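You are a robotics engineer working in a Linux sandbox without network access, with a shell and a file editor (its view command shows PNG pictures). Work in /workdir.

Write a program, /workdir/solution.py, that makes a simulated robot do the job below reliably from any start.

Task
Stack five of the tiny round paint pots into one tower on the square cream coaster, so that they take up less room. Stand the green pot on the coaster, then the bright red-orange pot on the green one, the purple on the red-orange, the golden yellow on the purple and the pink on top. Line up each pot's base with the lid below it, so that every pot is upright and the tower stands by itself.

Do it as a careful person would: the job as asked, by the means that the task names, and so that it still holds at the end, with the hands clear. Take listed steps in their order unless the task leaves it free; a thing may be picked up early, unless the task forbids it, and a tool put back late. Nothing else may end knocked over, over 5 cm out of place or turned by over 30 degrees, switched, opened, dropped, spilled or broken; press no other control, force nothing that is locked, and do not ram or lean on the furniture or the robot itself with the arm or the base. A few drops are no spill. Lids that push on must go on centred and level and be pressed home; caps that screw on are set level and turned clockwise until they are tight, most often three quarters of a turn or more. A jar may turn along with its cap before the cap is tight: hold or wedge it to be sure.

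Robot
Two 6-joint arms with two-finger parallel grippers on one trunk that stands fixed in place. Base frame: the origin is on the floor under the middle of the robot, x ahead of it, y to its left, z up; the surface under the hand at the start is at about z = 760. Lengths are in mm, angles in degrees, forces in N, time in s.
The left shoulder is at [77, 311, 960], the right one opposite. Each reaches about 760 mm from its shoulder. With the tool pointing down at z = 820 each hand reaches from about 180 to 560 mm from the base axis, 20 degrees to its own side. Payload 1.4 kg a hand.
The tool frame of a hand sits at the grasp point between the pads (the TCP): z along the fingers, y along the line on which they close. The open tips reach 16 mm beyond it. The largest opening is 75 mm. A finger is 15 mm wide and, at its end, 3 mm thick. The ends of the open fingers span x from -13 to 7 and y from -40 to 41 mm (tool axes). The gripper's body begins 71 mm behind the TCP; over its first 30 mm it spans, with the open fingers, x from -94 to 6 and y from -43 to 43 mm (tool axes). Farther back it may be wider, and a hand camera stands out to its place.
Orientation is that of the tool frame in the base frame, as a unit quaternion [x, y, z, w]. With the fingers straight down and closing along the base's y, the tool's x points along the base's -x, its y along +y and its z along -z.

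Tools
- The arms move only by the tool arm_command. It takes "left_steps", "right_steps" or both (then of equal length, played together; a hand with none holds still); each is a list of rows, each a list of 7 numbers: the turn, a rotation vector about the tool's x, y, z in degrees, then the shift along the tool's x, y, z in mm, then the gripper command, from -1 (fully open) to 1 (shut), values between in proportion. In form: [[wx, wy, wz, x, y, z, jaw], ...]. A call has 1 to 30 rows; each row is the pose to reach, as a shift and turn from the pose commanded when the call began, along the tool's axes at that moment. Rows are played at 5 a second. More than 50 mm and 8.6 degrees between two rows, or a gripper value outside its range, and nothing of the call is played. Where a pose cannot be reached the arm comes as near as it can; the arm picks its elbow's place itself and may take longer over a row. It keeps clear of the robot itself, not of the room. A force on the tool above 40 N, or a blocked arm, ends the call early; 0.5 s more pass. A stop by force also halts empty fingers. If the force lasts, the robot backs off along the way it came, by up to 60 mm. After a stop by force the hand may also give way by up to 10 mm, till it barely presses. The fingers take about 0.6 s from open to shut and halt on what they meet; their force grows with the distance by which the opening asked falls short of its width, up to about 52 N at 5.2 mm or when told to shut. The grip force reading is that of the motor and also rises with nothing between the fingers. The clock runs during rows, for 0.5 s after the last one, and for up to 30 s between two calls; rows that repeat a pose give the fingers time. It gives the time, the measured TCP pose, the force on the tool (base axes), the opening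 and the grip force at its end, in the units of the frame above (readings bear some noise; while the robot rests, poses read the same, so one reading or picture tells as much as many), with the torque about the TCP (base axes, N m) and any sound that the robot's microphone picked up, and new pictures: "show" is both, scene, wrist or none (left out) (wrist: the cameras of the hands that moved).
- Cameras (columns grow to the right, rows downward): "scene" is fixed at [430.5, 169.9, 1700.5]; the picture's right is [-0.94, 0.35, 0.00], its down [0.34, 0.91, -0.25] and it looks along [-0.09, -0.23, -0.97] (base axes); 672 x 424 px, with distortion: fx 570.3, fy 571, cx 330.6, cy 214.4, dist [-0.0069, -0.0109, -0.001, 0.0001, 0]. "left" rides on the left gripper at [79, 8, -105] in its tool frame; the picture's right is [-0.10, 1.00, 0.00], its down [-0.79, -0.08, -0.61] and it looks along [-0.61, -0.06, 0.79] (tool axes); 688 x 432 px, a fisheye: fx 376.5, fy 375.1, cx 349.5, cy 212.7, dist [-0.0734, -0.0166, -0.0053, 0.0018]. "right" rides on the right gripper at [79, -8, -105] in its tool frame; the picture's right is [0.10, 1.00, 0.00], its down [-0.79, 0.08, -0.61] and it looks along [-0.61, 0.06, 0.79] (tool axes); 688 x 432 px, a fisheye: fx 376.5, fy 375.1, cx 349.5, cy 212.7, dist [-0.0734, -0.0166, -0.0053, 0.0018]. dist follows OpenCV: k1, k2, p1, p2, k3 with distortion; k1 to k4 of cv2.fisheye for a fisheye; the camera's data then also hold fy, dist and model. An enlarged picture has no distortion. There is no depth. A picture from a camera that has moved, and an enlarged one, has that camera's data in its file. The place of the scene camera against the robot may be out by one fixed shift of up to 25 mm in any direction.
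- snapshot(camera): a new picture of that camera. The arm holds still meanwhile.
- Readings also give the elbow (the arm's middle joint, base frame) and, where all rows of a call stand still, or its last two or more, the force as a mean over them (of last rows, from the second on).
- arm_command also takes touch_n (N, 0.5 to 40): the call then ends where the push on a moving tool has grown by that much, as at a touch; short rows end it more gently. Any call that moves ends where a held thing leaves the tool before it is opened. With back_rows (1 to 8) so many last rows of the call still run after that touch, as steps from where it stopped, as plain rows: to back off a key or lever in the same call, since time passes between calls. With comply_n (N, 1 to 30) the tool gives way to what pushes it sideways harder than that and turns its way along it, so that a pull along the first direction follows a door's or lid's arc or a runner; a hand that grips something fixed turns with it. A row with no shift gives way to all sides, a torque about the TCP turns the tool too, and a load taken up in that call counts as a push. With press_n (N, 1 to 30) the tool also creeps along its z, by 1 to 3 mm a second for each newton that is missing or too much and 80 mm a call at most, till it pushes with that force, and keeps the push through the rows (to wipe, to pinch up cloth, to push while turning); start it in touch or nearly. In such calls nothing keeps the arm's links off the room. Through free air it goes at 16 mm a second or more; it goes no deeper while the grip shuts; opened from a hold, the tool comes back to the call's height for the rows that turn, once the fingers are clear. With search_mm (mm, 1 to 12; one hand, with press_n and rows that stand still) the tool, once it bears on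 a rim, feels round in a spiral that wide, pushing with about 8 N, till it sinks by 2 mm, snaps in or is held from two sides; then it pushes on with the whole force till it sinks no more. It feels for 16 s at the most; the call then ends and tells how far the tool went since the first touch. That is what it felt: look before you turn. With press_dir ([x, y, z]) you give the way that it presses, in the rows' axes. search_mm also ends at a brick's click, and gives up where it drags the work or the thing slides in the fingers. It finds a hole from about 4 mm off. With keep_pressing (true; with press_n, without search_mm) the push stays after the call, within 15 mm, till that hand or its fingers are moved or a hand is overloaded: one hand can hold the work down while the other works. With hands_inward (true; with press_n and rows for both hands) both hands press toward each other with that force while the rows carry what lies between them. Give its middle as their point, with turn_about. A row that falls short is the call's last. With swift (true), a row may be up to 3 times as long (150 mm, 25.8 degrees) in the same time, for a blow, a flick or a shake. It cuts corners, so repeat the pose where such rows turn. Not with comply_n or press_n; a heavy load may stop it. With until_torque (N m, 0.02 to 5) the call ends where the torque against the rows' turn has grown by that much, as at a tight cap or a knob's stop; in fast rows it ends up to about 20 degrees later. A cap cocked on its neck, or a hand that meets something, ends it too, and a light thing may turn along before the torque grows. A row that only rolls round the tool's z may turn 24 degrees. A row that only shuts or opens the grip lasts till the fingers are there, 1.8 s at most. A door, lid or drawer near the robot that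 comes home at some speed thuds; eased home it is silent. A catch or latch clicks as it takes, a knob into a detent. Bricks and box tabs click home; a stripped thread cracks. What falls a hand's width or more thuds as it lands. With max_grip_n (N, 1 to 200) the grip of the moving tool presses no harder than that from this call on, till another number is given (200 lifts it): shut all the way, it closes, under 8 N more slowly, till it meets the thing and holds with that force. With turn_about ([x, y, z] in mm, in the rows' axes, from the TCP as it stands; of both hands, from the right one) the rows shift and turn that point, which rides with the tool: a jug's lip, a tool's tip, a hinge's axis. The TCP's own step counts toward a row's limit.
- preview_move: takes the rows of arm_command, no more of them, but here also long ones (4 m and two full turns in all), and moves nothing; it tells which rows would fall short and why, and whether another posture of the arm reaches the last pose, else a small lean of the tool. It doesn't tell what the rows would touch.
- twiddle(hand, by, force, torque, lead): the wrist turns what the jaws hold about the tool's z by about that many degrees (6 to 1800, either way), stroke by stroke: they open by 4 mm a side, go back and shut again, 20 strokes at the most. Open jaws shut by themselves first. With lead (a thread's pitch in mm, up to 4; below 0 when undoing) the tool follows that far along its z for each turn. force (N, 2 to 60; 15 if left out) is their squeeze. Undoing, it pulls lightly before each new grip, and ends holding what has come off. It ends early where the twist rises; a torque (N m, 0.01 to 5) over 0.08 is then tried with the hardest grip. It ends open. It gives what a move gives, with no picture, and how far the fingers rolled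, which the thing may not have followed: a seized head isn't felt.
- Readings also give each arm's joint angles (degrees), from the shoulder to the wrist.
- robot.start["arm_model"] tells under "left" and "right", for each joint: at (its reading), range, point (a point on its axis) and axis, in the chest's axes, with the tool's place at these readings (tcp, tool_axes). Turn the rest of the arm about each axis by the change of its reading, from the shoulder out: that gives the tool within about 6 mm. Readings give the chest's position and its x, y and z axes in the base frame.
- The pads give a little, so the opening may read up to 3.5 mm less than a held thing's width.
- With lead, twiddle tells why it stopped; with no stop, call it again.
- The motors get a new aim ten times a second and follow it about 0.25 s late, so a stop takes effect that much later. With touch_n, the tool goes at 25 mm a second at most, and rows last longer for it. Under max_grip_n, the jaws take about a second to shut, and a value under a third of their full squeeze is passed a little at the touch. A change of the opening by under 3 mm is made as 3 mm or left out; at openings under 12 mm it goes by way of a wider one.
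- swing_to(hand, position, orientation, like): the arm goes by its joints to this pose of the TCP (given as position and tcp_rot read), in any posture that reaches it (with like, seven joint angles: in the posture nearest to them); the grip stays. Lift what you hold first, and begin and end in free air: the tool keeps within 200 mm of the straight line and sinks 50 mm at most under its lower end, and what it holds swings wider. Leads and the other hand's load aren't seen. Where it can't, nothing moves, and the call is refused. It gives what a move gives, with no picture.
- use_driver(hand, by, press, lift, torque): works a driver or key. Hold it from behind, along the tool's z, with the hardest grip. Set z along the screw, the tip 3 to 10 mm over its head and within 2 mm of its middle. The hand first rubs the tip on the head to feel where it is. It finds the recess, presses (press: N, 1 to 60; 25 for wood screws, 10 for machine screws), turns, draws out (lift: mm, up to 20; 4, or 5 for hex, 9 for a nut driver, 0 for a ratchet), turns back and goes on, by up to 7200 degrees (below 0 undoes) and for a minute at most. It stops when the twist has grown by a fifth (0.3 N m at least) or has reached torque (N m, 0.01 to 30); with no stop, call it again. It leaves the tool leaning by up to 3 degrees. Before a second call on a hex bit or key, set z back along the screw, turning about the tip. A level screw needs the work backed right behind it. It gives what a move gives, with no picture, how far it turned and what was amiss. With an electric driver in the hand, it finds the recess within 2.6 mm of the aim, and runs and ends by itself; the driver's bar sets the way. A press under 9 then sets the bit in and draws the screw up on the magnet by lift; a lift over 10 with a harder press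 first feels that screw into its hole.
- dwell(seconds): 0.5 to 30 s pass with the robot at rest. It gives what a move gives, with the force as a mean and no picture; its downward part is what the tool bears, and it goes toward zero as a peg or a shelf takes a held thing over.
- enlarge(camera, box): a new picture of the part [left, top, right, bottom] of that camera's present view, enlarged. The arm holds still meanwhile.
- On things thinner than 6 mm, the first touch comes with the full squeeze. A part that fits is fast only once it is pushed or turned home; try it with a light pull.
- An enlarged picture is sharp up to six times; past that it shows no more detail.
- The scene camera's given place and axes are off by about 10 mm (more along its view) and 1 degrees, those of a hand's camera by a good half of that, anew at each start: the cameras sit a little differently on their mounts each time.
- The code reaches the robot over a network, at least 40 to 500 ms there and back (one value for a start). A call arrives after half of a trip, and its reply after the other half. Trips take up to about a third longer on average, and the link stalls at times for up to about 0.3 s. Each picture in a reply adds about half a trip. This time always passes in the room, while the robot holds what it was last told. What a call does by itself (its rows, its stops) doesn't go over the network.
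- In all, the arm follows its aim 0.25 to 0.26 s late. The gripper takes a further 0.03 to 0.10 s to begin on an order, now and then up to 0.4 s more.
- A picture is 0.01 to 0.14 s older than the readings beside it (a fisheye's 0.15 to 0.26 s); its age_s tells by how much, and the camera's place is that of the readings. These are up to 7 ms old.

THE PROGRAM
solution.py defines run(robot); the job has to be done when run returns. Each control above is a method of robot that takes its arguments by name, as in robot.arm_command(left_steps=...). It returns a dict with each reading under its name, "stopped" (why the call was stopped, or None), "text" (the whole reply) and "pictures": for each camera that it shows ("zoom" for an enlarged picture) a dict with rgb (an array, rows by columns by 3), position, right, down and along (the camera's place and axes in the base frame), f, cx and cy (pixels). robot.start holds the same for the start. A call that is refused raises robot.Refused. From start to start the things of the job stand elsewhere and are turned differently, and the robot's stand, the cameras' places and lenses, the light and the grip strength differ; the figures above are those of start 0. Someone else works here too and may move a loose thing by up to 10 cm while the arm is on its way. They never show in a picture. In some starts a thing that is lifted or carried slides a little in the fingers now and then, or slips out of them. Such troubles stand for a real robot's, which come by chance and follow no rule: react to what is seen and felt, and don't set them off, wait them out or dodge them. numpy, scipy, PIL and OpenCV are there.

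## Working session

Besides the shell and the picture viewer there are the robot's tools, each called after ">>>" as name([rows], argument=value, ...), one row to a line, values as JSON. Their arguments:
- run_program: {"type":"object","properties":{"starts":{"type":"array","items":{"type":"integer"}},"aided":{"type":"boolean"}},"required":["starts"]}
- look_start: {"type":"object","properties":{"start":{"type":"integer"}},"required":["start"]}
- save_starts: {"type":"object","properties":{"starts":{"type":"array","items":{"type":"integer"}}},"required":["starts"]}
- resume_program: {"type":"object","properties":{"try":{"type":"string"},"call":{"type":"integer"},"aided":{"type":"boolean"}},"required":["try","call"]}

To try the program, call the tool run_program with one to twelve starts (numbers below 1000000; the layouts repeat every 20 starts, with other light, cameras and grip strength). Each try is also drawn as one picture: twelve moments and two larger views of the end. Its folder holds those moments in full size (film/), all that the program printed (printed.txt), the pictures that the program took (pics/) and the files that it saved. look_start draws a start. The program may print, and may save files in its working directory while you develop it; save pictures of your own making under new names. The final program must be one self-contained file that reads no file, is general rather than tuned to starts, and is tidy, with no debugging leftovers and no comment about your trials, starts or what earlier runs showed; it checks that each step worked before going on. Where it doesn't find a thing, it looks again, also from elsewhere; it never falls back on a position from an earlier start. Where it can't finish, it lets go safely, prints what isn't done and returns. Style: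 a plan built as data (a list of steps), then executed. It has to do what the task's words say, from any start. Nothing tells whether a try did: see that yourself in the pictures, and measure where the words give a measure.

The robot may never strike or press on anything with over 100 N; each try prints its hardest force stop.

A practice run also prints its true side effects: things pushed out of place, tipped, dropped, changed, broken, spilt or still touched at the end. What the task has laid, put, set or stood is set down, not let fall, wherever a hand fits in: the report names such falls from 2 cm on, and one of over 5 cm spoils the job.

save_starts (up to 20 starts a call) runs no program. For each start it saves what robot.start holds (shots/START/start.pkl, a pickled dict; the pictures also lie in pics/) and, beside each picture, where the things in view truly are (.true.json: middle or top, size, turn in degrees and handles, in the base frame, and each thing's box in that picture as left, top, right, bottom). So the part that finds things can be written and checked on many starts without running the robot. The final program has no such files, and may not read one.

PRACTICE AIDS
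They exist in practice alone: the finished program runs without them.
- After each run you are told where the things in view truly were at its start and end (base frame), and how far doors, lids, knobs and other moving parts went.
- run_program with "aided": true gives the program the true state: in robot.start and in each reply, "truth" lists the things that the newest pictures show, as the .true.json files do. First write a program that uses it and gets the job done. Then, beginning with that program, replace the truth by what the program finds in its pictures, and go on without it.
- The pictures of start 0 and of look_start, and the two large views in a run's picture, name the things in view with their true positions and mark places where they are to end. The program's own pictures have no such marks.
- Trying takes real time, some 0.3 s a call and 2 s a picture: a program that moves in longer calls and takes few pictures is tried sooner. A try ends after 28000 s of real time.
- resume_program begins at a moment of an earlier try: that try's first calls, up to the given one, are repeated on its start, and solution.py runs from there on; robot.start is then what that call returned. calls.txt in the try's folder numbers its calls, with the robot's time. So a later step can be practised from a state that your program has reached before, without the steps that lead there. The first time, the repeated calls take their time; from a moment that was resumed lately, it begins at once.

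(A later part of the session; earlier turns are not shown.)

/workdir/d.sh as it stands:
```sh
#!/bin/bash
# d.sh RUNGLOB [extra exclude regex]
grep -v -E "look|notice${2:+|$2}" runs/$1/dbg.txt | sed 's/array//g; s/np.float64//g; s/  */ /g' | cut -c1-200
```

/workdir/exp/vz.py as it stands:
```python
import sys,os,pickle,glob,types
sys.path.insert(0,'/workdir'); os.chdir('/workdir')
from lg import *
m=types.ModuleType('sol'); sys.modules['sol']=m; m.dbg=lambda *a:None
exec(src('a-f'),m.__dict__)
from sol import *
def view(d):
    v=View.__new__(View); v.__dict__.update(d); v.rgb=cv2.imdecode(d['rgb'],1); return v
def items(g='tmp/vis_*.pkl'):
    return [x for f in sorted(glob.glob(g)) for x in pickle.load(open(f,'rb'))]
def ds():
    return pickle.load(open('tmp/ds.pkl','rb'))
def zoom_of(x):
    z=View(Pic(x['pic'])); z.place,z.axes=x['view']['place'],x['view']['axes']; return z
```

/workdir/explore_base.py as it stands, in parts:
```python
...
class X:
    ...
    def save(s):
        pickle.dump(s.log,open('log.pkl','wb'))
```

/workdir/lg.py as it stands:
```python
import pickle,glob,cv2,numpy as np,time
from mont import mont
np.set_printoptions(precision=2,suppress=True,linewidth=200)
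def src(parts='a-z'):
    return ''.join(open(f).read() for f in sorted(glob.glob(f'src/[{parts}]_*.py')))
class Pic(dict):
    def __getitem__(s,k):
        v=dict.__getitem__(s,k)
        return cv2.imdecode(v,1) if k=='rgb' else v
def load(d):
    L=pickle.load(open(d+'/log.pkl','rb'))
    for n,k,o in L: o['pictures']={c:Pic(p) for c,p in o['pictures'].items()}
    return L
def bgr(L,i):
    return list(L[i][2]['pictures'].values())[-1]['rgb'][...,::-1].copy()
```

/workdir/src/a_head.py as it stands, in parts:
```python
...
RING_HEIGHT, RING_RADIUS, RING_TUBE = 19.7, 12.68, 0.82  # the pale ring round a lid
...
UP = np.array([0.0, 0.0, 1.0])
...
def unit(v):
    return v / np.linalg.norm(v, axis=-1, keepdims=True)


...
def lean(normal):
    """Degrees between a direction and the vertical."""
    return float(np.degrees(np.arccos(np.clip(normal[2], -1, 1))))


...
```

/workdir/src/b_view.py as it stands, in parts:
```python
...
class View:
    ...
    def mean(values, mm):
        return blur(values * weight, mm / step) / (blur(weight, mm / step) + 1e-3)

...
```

>>> run_program(starts=[163,164,166,167,176,183,184,186,187,206])

```text
start 163: the program ran to its end; ended at 377 s after 262 calls; force stops 0; side effects: none; picture: runs/027_start163/film.png
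truly, at the start (base frame, mm): green paint pot middle [431.0, 134.0, 769.0], turned 135.0 degrees; square clay coaster middle [537.0, 35.0, 764.0], turned -108.0 degrees; orange paint pot middle [622.0, -28.0, 769.0], turned 135.0 degrees; purple paint pot middle [516.0, 120.0, 769.0], turned 135.0 degrees; yellow paint pot middle [403.0, 49.0, 769.0], turned 135.0 degrees; pink paint pot middle [566.0, -85.0, 769.0], turned 135.0 degrees; yellow paint pot lid middle [403.0, 49.0, 779.0], turned to -0.0 degrees (shut 0.0, open 150.0); tea light carton lid middle [418.0, -293.0, 829.0], turned to -0.0 degrees (shut 0.0, open 170.0); tea light carton middle [417.0, -292.0, 794.0], turned 125.0 degrees; lid middle [477.0, -325.0, 868.0], turned 135.0 degrees; pink paint pot lid middle [566.0, -85.0, 779.0], turned to -0.0 degrees (shut 0.0, open 150.0); oil bottle middle [477.0, -325.0, 816.0], turned 135.0 degrees; green paint pot lid middle [432.0, 134.0, 779.0], turned to -0.0 degrees (shut 0.0, open 150.0); toffee bag middle [560.0, -285.0, 785.0], turned 120.0 degrees; purple paint pot lid middle [517.0, 120.0, 779.0], turned to -0.0 degrees (shut 0.0, open 150.0); orange paint pot lid middle [623.0, -29.0, 779.0], turned to -0.0 degrees (shut 0.0, open 150.0)
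truly, at the end (base frame, mm): green paint pot middle [536.0, 35.0, 777.0], turned 142.0 degrees; square clay coaster middle [537.0, 35.0, 764.0], turned -108.0 degrees; orange paint pot middle [536.0, 35.0, 797.0], turned 134.0 degrees; purple paint pot middle [538.0, 34.0, 817.0], turned 135.0 degrees; yellow paint pot middle [538.0, 35.0, 837.0], turned 141.0 degrees; pink paint pot middle [539.0, 34.0, 857.0], turned 135.0 degrees; damp clay cup middle [276.0, -565.0, 789.0], turned 135.0 degrees; ware board middle [262.0, -573.0, 764.0], turned 135.0 degrees; damp clay bowl middle [309.0, -639.0, 785.0], turned 135.0 degrees; wooden potter's rib middle [105.0, -572.0, 762.0], turned 155.0 degrees; wire loop tool middle [198.0, -662.0, 765.0], turned 139.0 degrees; rubber stamp middle [120.0, -679.0, 799.0], turned 149.0 degrees; dial middle [28.0, -636.0, 808.0], turned to 0.0 degrees (shut 0.0, open 355.0); kitchen timer middle [28.0, -636.0, 777.0], turned -165.0 degrees; brown paint pot lid middle [471.0, -612.0, 779.0], turned to -0.0 degrees (shut 0.0, open 150.0); lid middle [477.0, -325.0, 868.0], turned 135.0 degrees
truly, parts that move: yellow paint pot lid turns from 0 (shut) to 150 (open) degrees: -0 at the start, -0 to -0 on the way, -0 at the end; tea light carton lid turns from 0 (shut) to 170 (open) degrees: -0 at the start, -0 to -0 on the way, -0 at the end; pink paint pot lid turns from 0 (shut) to 150 (open) degrees: -0 at the start, -0 to -0 on the way, -0 at the end; green paint pot lid turns from 0 (shut) to 150 (open) degrees: -0 at the start, -0 to -0 on the way, -0 at the end; purple paint pot lid turns from 0 (shut) to 150 (open) degrees: -0 at the start, -0 to -0 on the way, -0 at the end; orange paint pot lid turns from 0 (shut) to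 150 (open) degrees: -0 at the start, -0 to -0 on the way, -0 at the end; brown paint pot lid turns from 0 (shut) to 150 (open) degrees: -0 at the start, -0 to -0 on the way, -0 at the end; dial turns from 0 (shut) to 355 (open) degrees: 0 at the start, 0 to 0 on the way, 0 at the end
The five pots stand in one tower.

start 164: the program ran to its end; ended at 406 s after 273 calls; force stops 0; side effects: none; picture: runs/027_start164/film.png
truly, at the start (base frame, mm): green paint pot middle [431.0, 134.0, 769.0], turned 135.0 degrees; square clay coaster middle [479.0, 4.0, 764.0], turned -106.0 degrees; orange paint pot middle [622.0, -28.0, 769.0], turned 135.0 degrees; purple paint pot middle [516.0, 120.0, 769.0], turned 135.0 degrees; yellow paint pot middle [403.0, 49.0, 769.0], turned 135.0 degrees; pink paint pot middle [566.0, -85.0, 769.0], turned 135.0 degrees; tea light carton lid middle [418.0, -293.0, 829.0], turned to -0.0 degrees (shut 0.0, open 170.0); green paint pot lid middle [432.0, 134.0, 779.0], turned to -0.0 degrees (shut 0.0, open 150.0); lid middle [477.0, -325.0, 868.0], turned 135.0 degrees; tea light carton middle [417.0, -292.0, 794.0], turned 125.0 degrees; yellow paint pot lid middle [403.0, 49.0, 779.0], turned to -0.0 degrees (shut 0.0, open 150.0); oil bottle middle [477.0, -325.0, 816.0], turned 135.0 degrees; purple paint pot lid middle [517.0, 120.0, 779.0], turned to -0.0 degrees (shut 0.0, open 150.0); toffee bag middle [560.0, -285.0, 785.0], turned 120.0 degrees; pink paint pot lid middle [566.0, -85.0, 779.0], turned to -0.0 degrees (shut 0.0, open 150.0); sticky note pad middle [643.0, -220.0, 784.0], turned 130.0 degrees
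truly, at the end (base frame, mm): green paint pot middle [476.0, 5.0, 777.0], turned 135.0 degrees; square clay coaster middle [479.0, 4.0, 764.0], turned -106.0 degrees; orange paint pot middle [476.0, 5.0, 797.0], turned 140.0 degrees; purple paint pot middle [476.0, 4.0, 817.0], turned 135.0 degrees; yellow paint pot middle [478.0, 3.0, 837.0], turned 135.0 degrees; pink paint pot middle [478.0, 3.0, 857.0], turned 137.0 degrees; damp clay cup middle [276.0, -565.0, 789.0], turned 135.0 degrees; ware board middle [262.0, -573.0, 764.0], turned 135.0 degrees; damp clay bowl middle [309.0, -639.0, 785.0], turned 135.0 degrees; wooden potter's rib middle [105.0, -572.0, 762.0], turned 155.0 degrees; wire loop tool middle [198.0, -662.0, 765.0], turned 139.0 degrees; rubber stamp middle [120.0, -679.0, 799.0], turned 149.0 degrees; dial middle [28.0, -636.0, 808.0], turned to 0.0 degrees (shut 0.0, open 355.0); kitchen timer middle [28.0, -636.0, 777.0], turned -165.0 degrees; tea light carton lid middle [418.0, -293.0, 829.0], turned to -0.0 degrees (shut 0.0, open 170.0); lid middle [477.0, -325.0, 868.0], turned 135.0 degrees
truly, parts that move: tea light carton lid turns from 0 (shut) to 170 (open) degrees: -0 at the start, -0 to -0 on the way, -0 at the end; green paint pot lid turns from 0 (shut) to 150 (open) degrees: -0 at the start, -0 to -0 on the way, -0 at the end; yellow paint pot lid turns from 0 (shut) to 150 (open) degrees: -0 at the start, -0 to -0 on the way, -0 at the end; purple paint pot lid turns from 0 (shut) to 150 (open) degrees: -0 at the start, -0 to -0 on the way, -0 at the end; pink paint pot lid turns from 0 (shut) to 150 (open) degrees: -0 at the start, -0 to -0 on the way, -0 at the end; brown paint pot lid turns from 0 (shut) to 150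 (open) degrees: -0 at the start, -0 to -0 on the way, -0 at the end; orange paint pot lid turns from 0 (shut) to 150 (open) degrees: -0 at the start, -0 to -0 on the way, -0 at the end; dial turns from 0 (shut) to 355 (open) degrees: 0 at the start, 0 to 0 on the way, 0 at the end
The five pots stand in one tower.

start 166: the program ran to its end; ended at 417 s after 264 calls; force stops 0; side effects: none; picture: runs/027_start166/film.png
truly, at the start (base frame, mm): green paint pot middle [431.0, 64.0, 769.0], turned 135.0 degrees; square clay coaster middle [583.0, -24.0, 764.0], turned 21.0 degrees; orange paint pot middle [622.0, -99.0, 769.0], turned 135.0 degrees; purple paint pot middle [516.0, 49.0, 769.0], turned 135.0 degrees; yellow paint pot middle [403.0, -21.0, 769.0], turned 135.0 degrees; pink paint pot middle [566.0, -156.0, 769.0], turned 135.0 degrees; green paint pot lid middle [432.0, 63.0, 779.0], turned to -0.0 degrees (shut 0.0, open 150.0); yellow paint pot lid middle [403.0, -22.0, 779.0], turned to -0.0 degrees (shut 0.0, open 150.0); purple paint pot lid middle [517.0, 49.0, 779.0], turned to -0.0 degrees (shut 0.0, open 150.0); tea light carton lid middle [418.0, -364.0, 829.0], turned to -0.0 degrees (shut 0.0, open 170.0); tea light carton middle [417.0, -362.0, 794.0], turned 125.0 degrees; lid middle [477.0, -395.0, 868.0], turned 135.0 degrees; pink paint pot lid middle [566.0, -156.0, 779.0], turned to -0.0 degrees (shut 0.0, open 150.0); oil bottle middle [477.0, -395.0, 816.0], turned 135.0 degrees; orange paint pot lid middle [623.0, -99.0, 779.0], turned to -0.0 degrees (shut 0.0, open 150.0); toffee bag middle [560.0, -355.0, 785.0], turned 120.0 degrees
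truly, at the end (base frame, mm): green paint pot middle [584.0, -24.0, 777.0], turned -175.0 degrees; square clay coaster middle [583.0, -24.0, 764.0], turned 21.0 degrees; orange paint pot middle [585.0, -25.0, 797.0], turned 155.0 degrees; purple paint pot middle [586.0, -26.0, 817.0], turned 155.0 degrees; yellow paint pot middle [588.0, -26.0, 837.0], turned -163.0 degrees; pink paint pot middle [588.0, -25.0, 857.0], turned -148.0 degrees; damp clay cup middle [276.0, -636.0, 789.0], turned 135.0 degrees; ware board middle [262.0, -643.0, 764.0], turned 135.0 degrees; tea light carton lid middle [418.0, -364.0, 829.0], turned to -0.0 degrees (shut 0.0, open 170.0); wooden potter's rib middle [105.0, -643.0, 762.0], turned 155.0 degrees; lid middle [477.0, -395.0, 868.0], turned 135.0 degrees; damp clay bowl middle [309.0, -709.0, 785.0], turned 135.0 degrees; tea light carton middle [417.0, -362.0, 794.0], turned 125.0 degrees; wire loop tool middle [198.0, -733.0, 765.0], turned 139.0 degrees; rubber stamp middle [120.0, -750.0, 799.0], turned 149.0 degrees; oil bottle middle [477.0, -395.0, 816.0], turned 135.0 degrees
truly, parts that move: green paint pot lid turns from 0 (shut) to 150 (open) degrees: -0 at the start, -0 to -0 on the way, -0 at the end; yellow paint pot lid turns from 0 (shut) to 150 (open) degrees: -0 at the start, -0 to -0 on the way, -0 at the end; purple paint pot lid turns from 0 (shut) to 150 (open) degrees: -0 at the start, -0 to -0 on the way, -0 at the end; tea light carton lid turns from 0 (shut) to 170 (open) degrees: -0 at the start, -0 to -0 on the way, -0 at the end; pink paint pot lid turns from 0 (shut) to 150 (open) degrees: -0 at the start, -0 to -0 on the way, 0 at the end; orange paint pot lid turns from 0 (shut) to 150 (open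) degrees: -0 at the start, -0 to -0 on the way, -0 at the end; brown paint pot lid turns from 0 (shut) to 150 (open) degrees: -0 at the start, -0 to -0 on the way, -0 at the end; dial turns from 0 (shut) to 355 (open) degrees: 0 at the start, 0 to 0 on the way, 0 at the end
The five pots stand in one tower.

start 167: the program ran to its end; ended at 434 s after 265 calls; force stops 0; side effects: none; picture: runs/027_start167/film.png
truly, at the start (base frame, mm): green paint pot middle [396.0, 99.0, 769.0], turned 135.0 degrees; square clay coaster middle [491.0, -36.0, 764.0], turned 70.0 degrees; orange paint pot middle [587.0, -64.0, 769.0], turned 135.0 degrees; purple paint pot middle [481.0, 85.0, 769.0], turned 135.0 degrees; yellow paint pot middle [368.0, 14.0, 769.0], turned 135.0 degrees; pink paint pot middle [530.0, -120.0, 769.0], turned 135.0 degrees; tea light carton lid middle [382.0, -329.0, 829.0], turned to -0.0 degrees (shut 0.0, open 170.0); green paint pot lid middle [396.0, 99.0, 779.0], turned to -0.0 degrees (shut 0.0, open 150.0); yellow paint pot lid middle [368.0, 14.0, 779.0], turned to -0.0 degrees (shut 0.0, open 150.0); tea light carton middle [381.0, -327.0, 794.0], turned 125.0 degrees; lid middle [442.0, -360.0, 868.0], turned 135.0 degrees; pink paint pot lid middle [531.0, -121.0, 779.0], turned to -0.0 degrees (shut 0.0, open 150.0); oil bottle middle [442.0, -360.0, 816.0], turned 135.0 degrees; purple paint pot lid middle [481.0, 84.0, 779.0], turned to -0.0 degrees (shut 0.0, open 150.0); toffee bag middle [525.0, -320.0, 785.0], turned 120.0 degrees; orange paint pot lid middle [587.0, -64.0, 779.0], turned to -0.0 degrees (shut 0.0, open 150.0)
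truly, at the end (base frame, mm): green paint pot middle [490.0, -36.0, 777.0], turned 134.0 degrees; square clay coaster middle [491.0, -36.0, 764.0], turned 70.0 degrees; orange paint pot middle [490.0, -36.0, 797.0], turned 136.0 degrees; purple paint pot middle [490.0, -36.0, 817.0], turned 135.0 degrees; yellow paint pot middle [489.0, -37.0, 837.0], turned 155.0 degrees; pink paint pot middle [489.0, -37.0, 857.0], turned 145.0 degrees; damp clay cup middle [241.0, -600.0, 789.0], turned 135.0 degrees; ware board middle [226.0, -608.0, 764.0], turned 135.0 degrees; damp clay bowl middle [274.0, -674.0, 785.0], turned 135.0 degrees; wire loop tool middle [163.0, -697.0, 765.0], turned 139.0 degrees; wooden potter's rib middle [70.0, -608.0, 762.0], turned 155.0 degrees; lid middle [442.0, -360.0, 868.0], turned 135.0 degrees; rubber stamp middle [85.0, -714.0, 799.0], turned 149.0 degrees; brown paint pot lid middle [435.0, -647.0, 779.0], turned to -0.0 degrees (shut 0.0, open 150.0); tea light carton lid middle [382.0, -329.0, 829.0], turned to -0.0 degrees (shut 0.0, open 170.0); brown paint pot middle [435.0, -647.0, 769.0], turned 135.0 degrees
truly, parts that move: tea light carton lid turns from 0 (shut) to 170 (open) degrees: -0 at the start, -0 to -0 on the way, -0 at the end; green paint pot lid turns from 0 (shut) to 150 (open) degrees: -0 at the start, -0 to -0 on the way, -0 at the end; yellow paint pot lid turns from 0 (shut) to 150 (open) degrees: -0 at the start, -0 to -0 on the way, -0 at the end; pink paint pot lid turns from 0 (shut) to 150 (open) degrees: -0 at the start, -0 to -0 on the way, -0 at the end; purple paint pot lid turns from 0 (shut) to 150 (open) degrees: -0 at the start, -0 to -0 on the way, -0 at the end; orange paint pot lid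 turns from 0 (shut) to 150 (open) degrees: -0 at the start, -0 to -0 on the way, -0 at the end; brown paint pot lid turns from 0 (shut) to 150 (open) degrees: -0 at the start, -0 to -0 on the way, -0 at the end; dial turns from 0 (shut) to 355 (open) degrees: 0 at the start, 0 to 0 on the way, 0 at the end
The five pots stand in one tower.

start 176: the program ran to its end; ended at 448 s after 285 calls; force stops 0; side effects: none; picture: runs/027_start176/film.png
truly, at the start (base frame, mm): green paint pot middle [431.0, 64.0, 769.0], turned 135.0 degrees; square clay coaster middle [506.0, -47.0, 764.0], turned -98.0 degrees; orange paint pot middle [622.0, -99.0, 769.0], turned 135.0 degrees; purple paint pot middle [516.0, 49.0, 769.0], turned 135.0 degrees; yellow paint pot middle [403.0, -21.0, 769.0], turned 135.0 degrees; pink paint pot middle [566.0, -156.0, 769.0], turned 135.0 degrees; yellow paint pot lid middle [403.0, -22.0, 779.0], turned to -0.0 degrees (shut 0.0, open 150.0); tea light carton lid middle [418.0, -364.0, 829.0], turned to -0.0 degrees (shut 0.0, open 170.0); tea light carton middle [417.0, -362.0, 794.0], turned 125.0 degrees; lid middle [477.0, -395.0, 868.0], turned 135.0 degrees; green paint pot lid middle [432.0, 63.0, 779.0], turned to -0.0 degrees (shut 0.0, open 150.0); pink paint pot lid middle [566.0, -156.0, 779.0], turned to -0.0 degrees (shut 0.0, open 150.0); oil bottle middle [477.0, -395.0, 816.0], turned 135.0 degrees; purple paint pot lid middle [517.0, 49.0, 779.0], turned to -0.0 degrees (shut 0.0, open 150.0); toffee bag middle [560.0, -355.0, 785.0], turned 120.0 degrees; orange paint pot lid middle [623.0, -99.0, 779.0], turned to -0.0 degrees (shut 0.0, open 150.0)
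truly, at the end (base frame, mm): green paint pot middle [505.0, -45.0, 777.0], turned 125.0 degrees; square clay coaster middle [506.0, -47.0, 764.0], turned -98.0 degrees; orange paint pot middle [506.0, -45.0, 797.0], turned 135.0 degrees; purple paint pot middle [505.0, -45.0, 817.0], turned 155.0 degrees; yellow paint pot middle [505.0, -45.0, 837.0], turned 146.0 degrees; pink paint pot middle [505.0, -46.0, 857.0], turned 135.0 degrees; damp clay cup middle [276.0, -636.0, 789.0], turned 135.0 degrees; ware board middle [262.0, -643.0, 764.0], turned 135.0 degrees; tea light carton lid middle [418.0, -364.0, 829.0], turned to -0.0 degrees (shut 0.0, open 170.0); damp clay bowl middle [309.0, -709.0, 785.0], turned 135.0 degrees; lid middle [477.0, -395.0, 868.0], turned 135.0 degrees; wooden potter's rib middle [105.0, -643.0, 762.0], turned 155.0 degrees; tea light carton middle [417.0, -362.0, 794.0], turned 125.0 degrees; wire loop tool middle [198.0, -733.0, 765.0], turned 139.0 degrees; oil bottle middle [477.0, -395.0, 816.0], turned 135.0 degrees; rubber stamp middle [120.0, -750.0, 799.0], turned 149.0 degrees
truly, parts that move: yellow paint pot lid turns from 0 (shut) to 150 (open) degrees: -0 at the start, -0 to -0 on the way, -0 at the end; tea light carton lid turns from 0 (shut) to 170 (open) degrees: -0 at the start, -0 to -0 on the way, -0 at the end; green paint pot lid turns from 0 (shut) to 150 (open) degrees: -0 at the start, -0 to -0 on the way, -0 at the end; pink paint pot lid turns from 0 (shut) to 150 (open) degrees: -0 at the start, -0 to -0 on the way, -0 at the end; purple paint pot lid turns from 0 (shut) to 150 (open) degrees: -0 at the start, -0 to -0 on the way, -0 at the end; orange paint pot lid turns from 0 (shut) to 150 (open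) degrees: -0 at the start, -0 to -0 on the way, -0 at the end; brown paint pot lid turns from 0 (shut) to 150 (open) degrees: -0 at the start, -0 to -0 on the way, -0 at the end; dial turns from 0 (shut) to 355 (open) degrees: 0 at the start, 0 to 0 on the way, 0 at the end
The five pots stand in one tower.

start 183: the program ran to its end; ended at 425 s after 316 calls; force stops 0; side effects: none; picture: runs/027_start183/film.png
truly, at the start (base frame, mm): green paint pot middle [431.0, 134.0, 769.0], turned 135.0 degrees; square clay coaster middle [537.0, 35.0, 764.0], turned -108.0 degrees; orange paint pot middle [622.0, -28.0, 769.0], turned 135.0 degrees; purple paint pot middle [516.0, 120.0, 769.0], turned 135.0 degrees; yellow paint pot middle [403.0, 49.0, 769.0], turned 135.0 degrees; pink paint pot middle [566.0, -85.0, 769.0], turned 135.0 degrees; green paint pot lid middle [432.0, 134.0, 779.0], turned to -0.0 degrees (shut 0.0, open 150.0); yellow paint pot lid middle [403.0, 49.0, 779.0], turned to -0.0 degrees (shut 0.0, open 150.0); tea light carton lid middle [418.0, -293.0, 829.0], turned to -0.0 degrees (shut 0.0, open 170.0); purple paint pot lid middle [517.0, 120.0, 779.0], turned to -0.0 degrees (shut 0.0, open 150.0); tea light carton middle [417.0, -292.0, 794.0], turned 125.0 degrees; lid middle [477.0, -325.0, 868.0], turned 135.0 degrees; pink paint pot lid middle [566.0, -85.0, 779.0], turned to -0.0 degrees (shut 0.0, open 150.0); oil bottle middle [477.0, -325.0, 816.0], turned 135.0 degrees; toffee bag middle [560.0, -285.0, 785.0], turned 120.0 degrees; orange paint pot lid middle [623.0, -29.0, 779.0], turned to -0.0 degrees (shut 0.0, open 150.0)
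truly, at the end (base frame, mm): green paint pot middle [536.0, 36.0, 777.0], turned 145.0 degrees; square clay coaster middle [537.0, 35.0, 764.0], turned -108.0 degrees; orange paint pot middle [538.0, 36.0, 797.0], turned 136.0 degrees; purple paint pot middle [538.0, 35.0, 817.0], turned 135.0 degrees; yellow paint pot middle [539.0, 36.0, 837.0], turned 135.0 degrees; pink paint pot middle [540.0, 35.0, 857.0], turned 135.0 degrees; damp clay cup middle [276.0, -565.0, 789.0], turned 135.0 degrees; ware board middle [262.0, -573.0, 764.0], turned 135.0 degrees; damp clay bowl middle [309.0, -639.0, 785.0], turned 135.0 degrees; wire loop tool middle [198.0, -662.0, 765.0], turned 139.0 degrees; wooden potter's rib middle [105.0, -572.0, 762.0], turned 155.0 degrees; rubber stamp middle [120.0, -679.0, 799.0], turned 149.0 degrees; dial middle [28.0, -636.0, 808.0], turned to 0.0 degrees (shut 0.0, open 355.0); kitchen timer middle [28.0, -636.0, 777.0], turned -165.0 degrees; brown paint pot lid middle [471.0, -612.0, 779.0], turned to -0.0 degrees (shut 0.0, open 150.0); ware card middle [194.0, -767.0, 760.0], turned 126.0 degrees
truly, parts that move: green paint pot lid turns from 0 (shut) to 150 (open) degrees: -0 at the start, -0 to -0 on the way, -0 at the end; yellow paint pot lid turns from 0 (shut) to 150 (open) degrees: -0 at the start, -0 to -0 on the way, -0 at the end; tea light carton lid turns from 0 (shut) to 170 (open) degrees: -0 at the start, -0 to -0 on the way, -0 at the end; purple paint pot lid turns from 0 (shut) to 150 (open) degrees: -0 at the start, -0 to -0 on the way, -0 at the end; pink paint pot lid turns from 0 (shut) to 150 (open) degrees: -0 at the start, -0 to -0 on the way, -0 at the end; orange paint pot lid turns from 0 (shut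) to 150 (open) degrees: -0 at the start, -0 to -0 on the way, -0 at the end; brown paint pot lid turns from 0 (shut) to 150 (open) degrees: -0 at the start, -0 to -0 on the way, -0 at the end; dial turns from 0 (shut) to 355 (open) degrees: 0 at the start, 0 to 0 on the way, 0 at the end
Setback at 'grip': the purple pot is not where it was.
The five pots stand in one tower.

start 184: the program ran to its end; ended at 464 s after 328 calls; force stops 0; side effects: none; picture: runs/027_start184/film.png
truly, at the start (base frame, mm): green paint pot middle [431.0, 134.0, 769.0], turned 135.0 degrees; square clay coaster middle [479.0, 4.0, 764.0], turned -106.0 degrees; orange paint pot middle [622.0, -28.0, 769.0], turned 135.0 degrees; purple paint pot middle [516.0, 120.0, 769.0], turned 135.0 degrees; yellow paint pot middle [403.0, 49.0, 769.0], turned 135.0 degrees; pink paint pot middle [566.0, -85.0, 769.0], turned 135.0 degrees; green paint pot lid middle [432.0, 134.0, 779.0], turned to -0.0 degrees (shut 0.0, open 150.0); purple paint pot lid middle [517.0, 120.0, 779.0], turned to -0.0 degrees (shut 0.0, open 150.0); yellow paint pot lid middle [403.0, 49.0, 779.0], turned to -0.0 degrees (shut 0.0, open 150.0); tea light carton lid middle [418.0, -293.0, 829.0], turned to -0.0 degrees (shut 0.0, open 170.0); lid middle [477.0, -325.0, 868.0], turned 135.0 degrees; tea light carton middle [417.0, -292.0, 794.0], turned 125.0 degrees; oil bottle middle [477.0, -325.0, 816.0], turned 135.0 degrees; pink paint pot lid middle [566.0, -85.0, 779.0], turned to -0.0 degrees (shut 0.0, open 150.0); orange paint pot lid middle [623.0, -29.0, 779.0], turned to -0.0 degrees (shut 0.0, open 150.0); toffee bag middle [560.0, -285.0, 785.0], turned 120.0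 degrees
truly, at the end (base frame, mm): green paint pot middle [479.0, 4.0, 777.0], turned 135.0 degrees; square clay coaster middle [479.0, 4.0, 764.0], turned -106.0 degrees; orange paint pot middle [479.0, 4.0, 797.0], turned 144.0 degrees; purple paint pot middle [479.0, 4.0, 817.0], turned 135.0 degrees; yellow paint pot middle [480.0, 4.0, 837.0], turned 138.0 degrees; pink paint pot middle [478.0, 3.0, 857.0], turned 135.0 degrees; damp clay cup middle [276.0, -565.0, 789.0], turned 135.0 degrees; ware board middle [262.0, -573.0, 764.0], turned 135.0 degrees; damp clay bowl middle [309.0, -639.0, 785.0], turned 135.0 degrees; wooden potter's rib middle [105.0, -572.0, 762.0], turned 155.0 degrees; wire loop tool middle [198.0, -662.0, 765.0], turned 139.0 degrees; rubber stamp middle [120.0, -679.0, 799.0], turned 149.0 degrees; dial middle [28.0, -636.0, 808.0], turned to 0.0 degrees (shut 0.0, open 355.0); lid middle [477.0, -325.0, 868.0], turned 135.0 degrees; tea light carton lid middle [418.0, -293.0, 829.0], turned to -0.0 degrees (shut 0.0, open 170.0); brown paint pot lid middle [471.0, -612.0, 779.0], turned to -0.0 degrees (shut 0.0, open 150.0)
truly, parts that move: green paint pot lid turns from 0 (shut) to 150 (open) degrees: -0 at the start, -0 to -0 on the way, -0 at the end; purple paint pot lid turns from 0 (shut) to 150 (open) degrees: -0 at the start, -0 to -0 on the way, -0 at the end; yellow paint pot lid turns from 0 (shut) to 150 (open) degrees: -0 at the start, -0 to -0 on the way, -0 at the end; tea light carton lid turns from 0 (shut) to 170 (open) degrees: -0 at the start, -0 to -0 on the way, -0 at the end; pink paint pot lid turns from 0 (shut) to 150 (open) degrees: -0 at the start, -0 to -0 on the way, -0 at the end; orange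 paint pot lid turns from 0 (shut) to 150 (open) degrees: -0 at the start, -0 to -0 on the way, -0 at the end; brown paint pot lid turns from 0 (shut) to 150 (open) degrees: -0 at the start, -0 to -0 on the way, -0 at the end; dial turns from 0 (shut) to 355 (open) degrees: 0 at the start, 0 to 0 on the way, 0 at the end
Setback at 'grip': the yellow pot is not where it was.
The five pots stand in one tower.

start 186: the program ran to its end; ended at 388 s after 263 calls; force stops 0; side effects: none; picture: runs/027_start186/film.png
truly, at the start (base frame, mm): green paint pot middle [431.0, 64.0, 769.0], turned 135.0 degrees; square clay coaster middle [583.0, -24.0, 764.0], turned 21.0 degrees; orange paint pot middle [622.0, -99.0, 769.0], turned 135.0 degrees; purple paint pot middle [516.0, 49.0, 769.0], turned 135.0 degrees; yellow paint pot middle [403.0, -21.0, 769.0], turned 135.0 degrees; pink paint pot middle [566.0, -156.0, 769.0], turned 135.0 degrees; yellow paint pot lid middle [403.0, -22.0, 779.0], turned to -0.0 degrees (shut 0.0, open 150.0); tea light carton lid middle [418.0, -364.0, 829.0], turned to -0.0 degrees (shut 0.0, open 170.0); tea light carton middle [417.0, -362.0, 794.0], turned 125.0 degrees; pink paint pot lid middle [566.0, -156.0, 779.0], turned to -0.0 degrees (shut 0.0, open 150.0); lid middle [477.0, -395.0, 868.0], turned 135.0 degrees; oil bottle middle [477.0, -395.0, 816.0], turned 135.0 degrees; green paint pot lid middle [432.0, 63.0, 779.0], turned to -0.0 degrees (shut 0.0, open 150.0); toffee bag middle [560.0, -355.0, 785.0], turned 120.0 degrees; purple paint pot lid middle [517.0, 49.0, 779.0], turned to -0.0 degrees (shut 0.0, open 150.0); orange paint pot lid middle [623.0, -99.0, 779.0], turned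 to -0.0 degrees (shut 0.0, open 150.0)
truly, at the end (base frame, mm): green paint pot middle [581.0, -25.0, 777.0], turned -175.0 degrees; square clay coaster middle [583.0, -24.0, 764.0], turned 21.0 degrees; orange paint pot middle [582.0, -25.0, 797.0], turned 145.0 degrees; purple paint pot middle [582.0, -25.0, 817.0], turned 145.0 degrees; yellow paint pot middle [583.0, -25.0, 837.0], turned -165.0 degrees; pink paint pot middle [582.0, -25.0, 857.0], turned -145.0 degrees; damp clay cup middle [276.0, -636.0, 789.0], turned 135.0 degrees; ware board middle [262.0, -643.0, 764.0], turned 135.0 degrees; tea light carton lid middle [418.0, -364.0, 829.0], turned to -0.0 degrees (shut 0.0, open 170.0); lid middle [477.0, -395.0, 868.0], turned 135.0 degrees; wooden potter's rib middle [105.0, -643.0, 762.0], turned 155.0 degrees; damp clay bowl middle [309.0, -709.0, 785.0], turned 135.0 degrees; tea light carton middle [417.0, -362.0, 794.0], turned 125.0 degrees; wire loop tool middle [198.0, -733.0, 765.0], turned 139.0 degrees; oil bottle middle [477.0, -395.0, 816.0], turned 135.0 degrees; dial middle [28.0, -707.0, 808.0], turned to 0.0 degrees (shut 0.0, open 355.0)
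truly, parts that move: yellow paint pot lid turns from 0 (shut) to 150 (open) degrees: -0 at the start, -0 to -0 on the way, -0 at the end; tea light carton lid turns from 0 (shut) to 170 (open) degrees: -0 at the start, -0 to -0 on the way, -0 at the end; pink paint pot lid turns from 0 (shut) to 150 (open) degrees: -0 at the start, -0 to -0 on the way, -0 at the end; green paint pot lid turns from 0 (shut) to 150 (open) degrees: -0 at the start, -0 to -0 on the way, -0 at the end; purple paint pot lid turns from 0 (shut) to 150 (open) degrees: -0 at the start, -0 to -0 on the way, -0 at the end; orange paint pot lid turns from 0 (shut) to 150 (open) degrees: -0 at the start, -0 to -0 on the way, -0 at the end; brown paint pot lid turns from 0 (shut) to 150 (open) degrees: -0 at the start, -0 to -0 on the way, -0 at the end; dial turns from 0 (shut) to 355 (open) degrees: 0 at the start, 0 to 0 on the way, 0 at the end
The five pots stand in one tower.

start 187: the program ran to its end; ended at 427 s after 274 calls; force stops 0; side effects: none; picture: runs/027_start187/film.png
truly, at the start (base frame, mm): green paint pot middle [396.0, 99.0, 769.0], turned 135.0 degrees; square clay coaster middle [491.0, -36.0, 764.0], turned 70.0 degrees; orange paint pot middle [587.0, -64.0, 769.0], turned 135.0 degrees; purple paint pot middle [481.0, 85.0, 769.0], turned 135.0 degrees; yellow paint pot middle [368.0, 14.0, 769.0], turned 135.0 degrees; pink paint pot middle [530.0, -120.0, 769.0], turned 135.0 degrees; green paint pot lid middle [396.0, 99.0, 779.0], turned to -0.0 degrees (shut 0.0, open 150.0); tea light carton lid middle [382.0, -329.0, 829.0], turned to -0.0 degrees (shut 0.0, open 170.0); yellow paint pot lid middle [368.0, 14.0, 779.0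], turned to -0.0 degrees (shut 0.0, open 150.0); lid middle [442.0, -360.0, 868.0], turned 135.0 degrees; tea light carton middle [381.0, -327.0, 794.0], turned 125.0 degrees; purple paint pot lid middle [481.0, 84.0, 779.0], turned to -0.0 degrees (shut 0.0, open 150.0); oil bottle middle [442.0, -360.0, 816.0], turned 135.0 degrees; pink paint pot lid middle [531.0, -121.0, 779.0], turned to -0.0 degrees (shut 0.0, open 150.0); toffee bag middle [525.0, -320.0, 785.0], turned 120.0 degrees; orange paint pot lid middle [587.0, -64.0, 779.0], turned to -0.0 degrees (shut 0.0, open 150.0)
truly, at the end (base frame, mm): green paint pot middle [491.0, -37.0, 777.0], turned 138.0 degrees; square clay coaster middle [491.0, -36.0, 764.0], turned 70.0 degrees; orange paint pot middle [491.0, -37.0, 797.0], turned 135.0 degrees; purple paint pot middle [491.0, -37.0, 817.0], turned 135.0 degrees; yellow paint pot middle [492.0, -38.0, 837.0], turned 155.0 degrees; pink paint pot middle [491.0, -38.0, 857.0], turned 144.0 degrees; damp clay cup middle [241.0, -600.0, 789.0], turned 135.0 degrees; ware board middle [226.0, -608.0, 764.0], turned 135.0 degrees; damp clay bowl middle [274.0, -674.0, 785.0], turned 135.0 degrees; wire loop tool middle [163.0, -697.0, 765.0], turned 139.0 degrees; wooden potter's rib middle [70.0, -608.0, 762.0], turned 155.0 degrees; lid middle [442.0, -360.0, 868.0], turned 135.0 degrees; tea light carton lid middle [382.0, -329.0, 829.0], turned to -0.0 degrees (shut 0.0, open 170.0); rubber stamp middle [85.0, -714.0, 799.0], turned 149.0 degrees; brown paint pot lid middle [435.0, -647.0, 779.0], turned to -0.0 degrees (shut 0.0, open 150.0); brown paint pot middle [435.0, -647.0, 769.0], turned 135.0 degrees
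truly, parts that move: green paint pot lid turns from 0 (shut) to 150 (open) degrees: -0 at the start, -0 to -0 on the way, -0 at the end; tea light carton lid turns from 0 (shut) to 170 (open) degrees: -0 at the start, -0 to -0 on the way, -0 at the end; yellow paint pot lid turns from 0 (shut) to 150 (open) degrees: -0 at the start, -0 to -0 on the way, -0 at the end; purple paint pot lid turns from 0 (shut) to 150 (open) degrees: -0 at the start, -0 to -0 on the way, -0 at the end; pink paint pot lid turns from 0 (shut) to 150 (open) degrees: -0 at the start, -0 to -0 on the way, -0 at the end; orange paint pot lid turns from 0 (shut) to 150 (open) degrees: -0 at the start, -0 to -0 on the way, -0 at the end; brown paint pot lid turns from 0 (shut) to 150 (open) degrees: -0 at the start, -0 to -0 on the way, -0 at the end
Setback at 'approach': the green pot is not where it was.
The five pots stand in one tower.

start 206: the program ran to its end; ended at 444 s after 300 calls; force stops 0; side effects: none; picture: runs/027_start206/film.png
truly, at the start (base frame, mm): green paint pot middle [431.0, 64.0, 769.0], turned 135.0 degrees; square clay coaster middle [583.0, -24.0, 764.0], turned 21.0 degrees; orange paint pot middle [622.0, -99.0, 769.0], turned 135.0 degrees; purple paint pot middle [516.0, 49.0, 769.0], turned 135.0 degrees; yellow paint pot middle [403.0, -21.0, 769.0], turned 135.0 degrees; pink paint pot middle [566.0, -156.0, 769.0], turned 135.0 degrees; green paint pot lid middle [432.0, 63.0, 779.0], turned to -0.0 degrees (shut 0.0, open 150.0); yellow paint pot lid middle [403.0, -22.0, 779.0], turned to -0.0 degrees (shut 0.0, open 150.0); purple paint pot lid middle [517.0, 49.0, 779.0], turned to -0.0 degrees (shut 0.0,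 open 150.0); tea light carton lid middle [418.0, -364.0, 829.0], turned to -0.0 degrees (shut 0.0, open 170.0); tea light carton middle [417.0, -362.0, 794.0], turned 125.0 degrees; lid middle [477.0, -395.0, 868.0], turned 135.0 degrees; oil bottle middle [477.0, -395.0, 816.0], turned 135.0 degrees; pink paint pot lid middle [566.0, -156.0, 779.0], turned to -0.0 degrees (shut 0.0, open 150.0); toffee bag middle [560.0, -355.0, 785.0], turned 120.0 degrees; orange paint pot lid middle [623.0, -99.0, 779.0], turned to -0.0 degrees (shut 0.0, open 150.0)
truly, at the end (base frame, mm): green paint pot middle [583.0, -25.0, 777.0], turned -177.0 degrees; square clay coaster middle [583.0, -24.0, 764.0], turned 21.0 degrees; orange paint pot middle [586.0, -24.0, 797.0], turned 144.0 degrees; purple paint pot middle [587.0, -25.0, 817.0], turned 143.0 degrees; yellow paint pot middle [587.0, -26.0, 837.0], turned -164.0 degrees; pink paint pot middle [586.0, -26.0, 857.0], turned -153.0 degrees; damp clay cup middle [276.0, -636.0, 789.0], turned 135.0 degrees; ware board middle [262.0, -643.0, 764.0], turned 135.0 degrees; tea light carton lid middle [418.0, -364.0, 829.0], turned to -0.0 degrees (shut 0.0, open 170.0); lid middle [477.0, -395.0, 868.0], turned 135.0 degrees; wooden potter's rib middle [105.0, -643.0, 762.0], turned 155.0 degrees; damp clay bowl middle [309.0, -709.0, 785.0], turned 135.0 degrees; tea light carton middle [417.0, -362.0, 794.0], turned 125.0 degrees; oil bottle middle [477.0, -395.0, 816.0], turned 135.0 degrees; wire loop tool middle [198.0, -733.0, 765.0], turned 139.0 degrees; dial middle [28.0, -707.0, 808.0], turned to 0.0 degrees (shut 0.0, open 355.0)
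truly, parts that move: green paint pot lid turns from 0 (shut) to 150 (open) degrees: -0 at the start, -0 to -0 on the way, -0 at the end; yellow paint pot lid turns from 0 (shut) to 150 (open) degrees: -0 at the start, -0 to -0 on the way, -0 at the end; purple paint pot lid turns from 0 (shut) to 150 (open) degrees: -0 at the start, -0 to -0 on the way, -0 at the end; tea light carton lid turns from 0 (shut) to 170 (open) degrees: -0 at the start, -0 to -0 on the way, -0 at the end; pink paint pot lid turns from 0 (shut) to 150 (open) degrees: -0 at the start, -0 to -0 on the way, -0 at the end; orange paint pot lid turns from 0 (shut) to 150 (open) degrees: -0 at the start, -0 to -0 on the way, -0 at the end; brown paint pot lid turns from 0 (shut) to 150 (open) degrees: -0 at the start, -0 to -0 on the way, -0 at the end; dial turns from 0 (shut) to 355 (open) degrees: 0 at the start, 0 to 0 on the way, 0 at the end
The five pots stand in one tower.
```

```bash
cd /workdir && for s in 183 184; do n=$(grep -m1 "TROUBLE" runs/027_start$s/dbg.txt | sed 's/\[\([0-9]*\)\].*/\1/'); ./d.sh 027_start$s | awk -F'[][]' -v n=$n '$2>=n-16 && $2<=n+14' | cut -c1-170; echo; done; grep -h CHECK runs/027_start{166,206}/dbg.txt; cd exp; python3 a1.py '027_start[12][06]6' | cut -c1-150
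```

```text
[138] held (([-2.6, -0.1, 6.1]), ([-0.64, 0. , -0.77]), 0.3, 0.62) 24.4
[138] below (0.53, ([-0.06, 0.06, 0. ]))
[138] lower 1.5 [-0.38 0.32 1.54] [-2.0, 1.9, 0.4]
[140] STEP check ['red-orange']
[143] measure None (([533.04, 34.81, 807.53]), ([ 1.32, -0.68, -0.1 ]), 0.69, 'red-orange')
[143] CHECK red-orange [ 1.32 -0.68 -0.1 ]
[143] STEP fetch ['purple']
[143] grip purple False [((1.6), 'left', (20.0), (-40.0), 82), ((30.8), 'right', (40.0), (10.0), 32)]
[143] STEP approach ['purple']
[143] grip purple False [((1.6), 'left', (20.0), (-40.0), 82), ((30.8), 'right', (40.0), (10.0), 32)]
[148] measure purple (([511.86, 119.37, 779.93]), ([-0.23, 0.79, 0.23]), 0.88, 'purple')
[148] STEP grip ['purple']
[153] measure None None
[153] TROUBLE the purple pot is not where it was 
[153] STEP let_go []
[155] STEP find ['purple']
[159] measure purple (([474.55, 191.62, 780.31]), ([0.72, 0.08, 0.61]), 0.69, 'purple')
[159] STEP find ['yellow']
[159] STEP find ['pink']
[159] STEP fetch ['purple']
[159] grip purple False [((1.6), 'left', (20.0), (-40.0), 88), ((69.3), 'right', (40.0), (40.0), 8)]
[159] STEP approach ['purple']
[159] grip purple False [((1.6), 'left', (20.0), (-40.0), 88), ((69.3), 'right', (40.0), (40.0), 8)]
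[164] measure purple (([474.44, 191.63, 779.82]), ([-0.11, 0.02, -0.49]), 0.83, 'purple')
[164] STEP grip ['purple']

[184] held (([-4.08, -0.29, 5.13]), ([-0.27, 0.01, -0.96]), 0.1, 0.74) 24.4
[184] below (0.53, ([-0.02, -0. , 0. ]))
[184] lower 1.5 [-0.01 -0.13 0.02] [-0.4, -0.4, 0.0]
[186] STEP check ['purple']
[189] measure None (([467.02, -7.84, 827.84]), ([ 0.28, -0.01, 0.26]), 0.9, 'purple')
[189] CHECK purple [ 0.28 -0.01 0.26]
[189] STEP fetch ['yellow']
[189] grip yellow False [((1.0), 'left', (16.0), (-30.0), 75), ((2.0), 'right', (16.0), (-30.0), 75)]
[189] STEP approach ['yellow']
[189] grip yellow False [((1.0), 'left', (16.0), (-30.0), 75), ((2.0), 'right', (16.0), (-30.0), 75)]
[194] measure yellow (([390.51, 38.06, 780.03]), ([-0.48, -0.03, 0.33]), 0.86, 'yellow')
[194] STEP grip ['yellow']
[199] measure None None
[199] TROUBLE the yellow pot is not where it was 
[199] STEP let_go []
[201] STEP find ['yellow']
[205] measure yellow None
[206] measure yellow None
[207] measure yellow None
[211] measure yellow None
[212] measure yellow None
[213] measure yellow None

[82] CHECK green [ 1.23 -0.05 -0.3 ]
[126] CHECK red-orange [ 0.5  -0.6   0.02]
[174] CHECK purple [ 0.51 -0.9   0.16]
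[214] CHECK yellow [ 1.34  0.61 -0.18]
[262] CHECK pink [0.85 0.78 0.14]
[94] CHECK green [ 0.78  0.2  -0.27]
[150] CHECK red-orange [ 1.12  0.12 -0.01]
[198] CHECK purple [ 0.25 -1.21  0.37]
[242] CHECK yellow [ 0.32 -0.36 -0.43]
[298] CHECK pink [-0.68  0.25 -0.13]
runs/027_start166
 77 green  r tilt 24 pre [-1.8  0.6  6.9] last [-2.6  0.3  5.6] q 0.79 lean 0.1 miss [ 1.3 -0.5  1.2] chk [ 1.1 -0.5 -0.3] true [nan nan]
121 red-or r tilt 32 pre [-0.5  1.3  7.1] last [-1.9  0.3  5.7] q 0.59 lean 0.4 miss [ 0.6 -0.7  0.4] chk [ 0.6 -0.6  0. ] true [nan nan]
169 purple r tilt 32 pre [-0.6 -1.   7.3] last [-2.   0.3  6.4] q 0.64 lean 0.1 miss [ 1.3 -0.6  0.1] chk [ 0.8 -0.7  0.2] true [nan nan]
209 yellow r tilt 30 pre [-1.2 -0.6  7.8] last [-0.5  0.3  8.6] q 0.69 lean 0.1 miss [1.  0.1 2.5] chk [ 1.3  0.2 -0.2] true [nan nan]
257 pink   r tilt 31 pre [-1.9  0.6  6. ] last [0.1 0.3 8.6] q 0.70 lean 0.3 miss [ 1.7 -0.  -0.1] chk [ 1.4 -0.1  0.1] true [nan nan]
runs/027_start206
 89 green  r tilt 28 pre [-3.   0.7  5.2] last [-1.9  0.1  6.8] q 0.63 lean 0.3 miss [1.7 0.1 2.3] chk [ 0.8  0.1 -0.3] true [nan nan]
145 red-or r tilt 32 pre [-3.1  1.1  4.5] last [-3.7  0.1  5.1] q 0.54 lean 0.1 miss [ 1.4  0.3 -0.2] chk [ 1.2  0.4 -0. ] true [nan nan]
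193 purple r tilt 36 pre [-2.   0.9  6.1] last [-2.4  0.1  6.1] q 0.57 lean 0.2 miss [ 0.6 -1.1  1.2] chk [ 0.4 -1.1  0.4] true [nan nan]
237 yellow r tilt 32 pre [-2.5  0.4  4.9] last [-2.8 -0.   4.2] q 0.56 lean 0.0 miss [ 0.8 -0.3 -0.8] chk [ 0.6 -0.2 -0.4] true [nan nan]
293 pink   r tilt 31 pre [-0.3 -0.8  7.5] last [0.5 0.1 9.4] q 0.58 lean 0.1 miss [ 1.2  0.6 -0.5] chk [-0.1  0.4 -0.1] true [nan nan]
```

```bash
cd /workdir && ./d.sh 027_start184 | awk -F'[][]' '$2>=199 && $2<=240' | cut -c1-170; cd exp; cat > a2.py <<'E'
from vz import *
R=[]
for d in sorted(glob.glob('runs/0[12]*')):
    if d[5:8] in ('023',) or int(d[5:8])<17: continue
    try: V=pickle.load(open(d+'/vis.pkl','rb'))
    except Exception: continue
    for k,x in enumerate(V):
        if x['kind']=='held' and x['result'] and x['tower'] and k+1<len(V) and V[k+1]['kind']=='measure' and V[k+1]['span']==14 and V[k+1]['i']-x['i']>2 and V[k+1]['result']:
            p,A=x['pose']; y=V[k+1]
            f=unit(-A[:,0]*[1,1,0]); B=np.array([f,np.cross(UP,f),UP])
            base=x['result']['centre']-RING_HEIGHT*x['result']['normal']
            held=(x['result']['centre']-p)@A
            R.append([lean(-A[:,2]),*(B@(base-x['top'])),*(B@(y['result']['centre']-x['top']-19.7*UP)),*held,x['side']=='left'])
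R=np.array(R); np.save('tmp/pl.npy',R); print(len(R))
np.set_printoptions(precision=2,suppress=True,linewidth=200)
for t0,t1 in((0,18),(18,28),(28,33.5),(33.5,45)):
    for z0,z1 in((-2,0.3),(0.3,1.0),(1.0,1.8),(1.8,2.6)):
        m=(R[:,0]>=t0)&(R[:,0]<t1)&(R[:,3]>=z0)&(R[:,3]<z1)
        if m.sum(): 
            s=R[m,4:6]-R[m,1:3]
            print((t0,t1),(z0,z1),m.sum(),'shift',s.mean(0),s.std(0),'worst',s[:,0].min().round(1),'final',R[m,4:6].mean(0),np.hypot(*R[m,4:6].T).mean().round(2),np.hypot(*R[m,4:6].T).max().round(2))
E
python3 a2.py
```

```text
[199] measure None None
[199] TROUBLE the yellow pot is not where it was 
[199] STEP let_go []
[201] STEP find ['yellow']
[205] measure yellow None
[206] measure yellow None
[207] measure yellow None
[211] measure yellow None
[212] measure yellow None
[213] measure yellow None
[227] measure yellow (([370.86, 114.27, 781.15]), ([-0.24, -0.51, 1.45]), 0.66, 'yellow')
[227] STEP find ['pink']
[227] STEP fetch ['yellow']
[227] grip yellow False [((2.5), 'left', (16.0), (-30.0), 84), ((2.8), 'right', (20.0), (-10.0), 64)]
[227] STEP approach ['yellow']
[227] grip yellow False [((2.5), 'left', (16.0), (-30.0), 84), ((2.8), 'right', (20.0), (-10.0), 64)]
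[233] measure yellow (([371.39, 115.72, 780.08]), ([ 0.53, 1.45, -1.07]), 0.85, 'yellow')
[233] STEP grip ['yellow']
[238] measure None (([371.27, 115.75, 779.94]), ([-0.12, 0.03, -0.14]), 0.84, 'yellow')
255
(0, 18) (-2, 0.3) 24 shift [-0.19  0.08] [0.31 0.2 ] worst -0.6 final [-0.43  0.32] 0.93 1.78
(0, 18) (0.3, 1.0) 26 shift [-0.1   0.07] [0.39 0.23] worst -0.9 final [-0.22  0.18] 0.77 1.28
(0, 18) (1.0, 1.8) 26 shift [-0.09 -0.11] [0.33 0.41] worst -0.8 final [ 0.14 -0.09] 0.79 2.12
(0, 18) (1.8, 2.6) 19 shift [0.04 0.01] [0.45 0.63] worst -1.0 final [0.17 0.13] 1.11 2.57
(18, 28) (-2, 0.3) 17 shift [-0.27 -0.02] [0.25 0.17] worst -0.8 final [ 0.14 -0.06] 0.67 1.28
(18, 28) (0.3, 1.0) 13 shift [-0.17  0.02] [0.53 0.13] worst -1.2 final [ 0.14 -0.16] 0.84 1.38
(18, 28) (1.0, 1.8) 18 shift [-0.39  0.13] [0.54 0.19] worst -1.9 final [-0.22 -0.09] 0.84 2.14
(18, 28) (1.8, 2.6) 14 shift [-0.3   0.07] [0.95 0.44] worst -3.2 final [0.03 0.07] 1.16 3.52
(28, 33.5) (-2, 0.3) 12 shift [-0.44 -0.04] [0.37 0.17] worst -1.4 final [ 0.4  -0.11] 0.91 1.43
(28, 33.5) (0.3, 1.0) 9 shift [-0.63  0.12] [0.54 0.19] worst -1.6 final [-0.44 -0.24] 1.03 2.27
(28, 33.5) (1.0, 1.8) 7 shift [-0.82 -0.01] [0.32 0.19] worst -1.3 final [-0.25 -0.29] 0.88 1.41
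(28, 33.5) (1.8, 2.6) 15 shift [-0.67  0.09] [0.53 0.5 ] worst -1.8 final [0.33 0.36] 1.21 2.28
(33.5, 45) (-2, 0.3) 9 shift [-0.95 -0.  ] [0.75 0.16] worst -2.5 final [-0.72  0.03] 1.2 3.18
(33.5, 45) (0.3, 1.0) 17 shift [-0.86 -0.04] [0.9  0.18] worst -3.4 final [-1.02 -0.2 ] 1.25 3.78
(33.5, 45) (1.0, 1.8) 14 shift [-0.59 -0.07] [1.03 0.29] worst -2.4 final [-0.36 -0.14] 1.26 2.52
(33.5, 45) (1.8, 2.6) 15 shift [-1.   -0.26] [0.86 0.8 ] worst -2.9 final [-0.16 -0.21] 1.24 3.0
```

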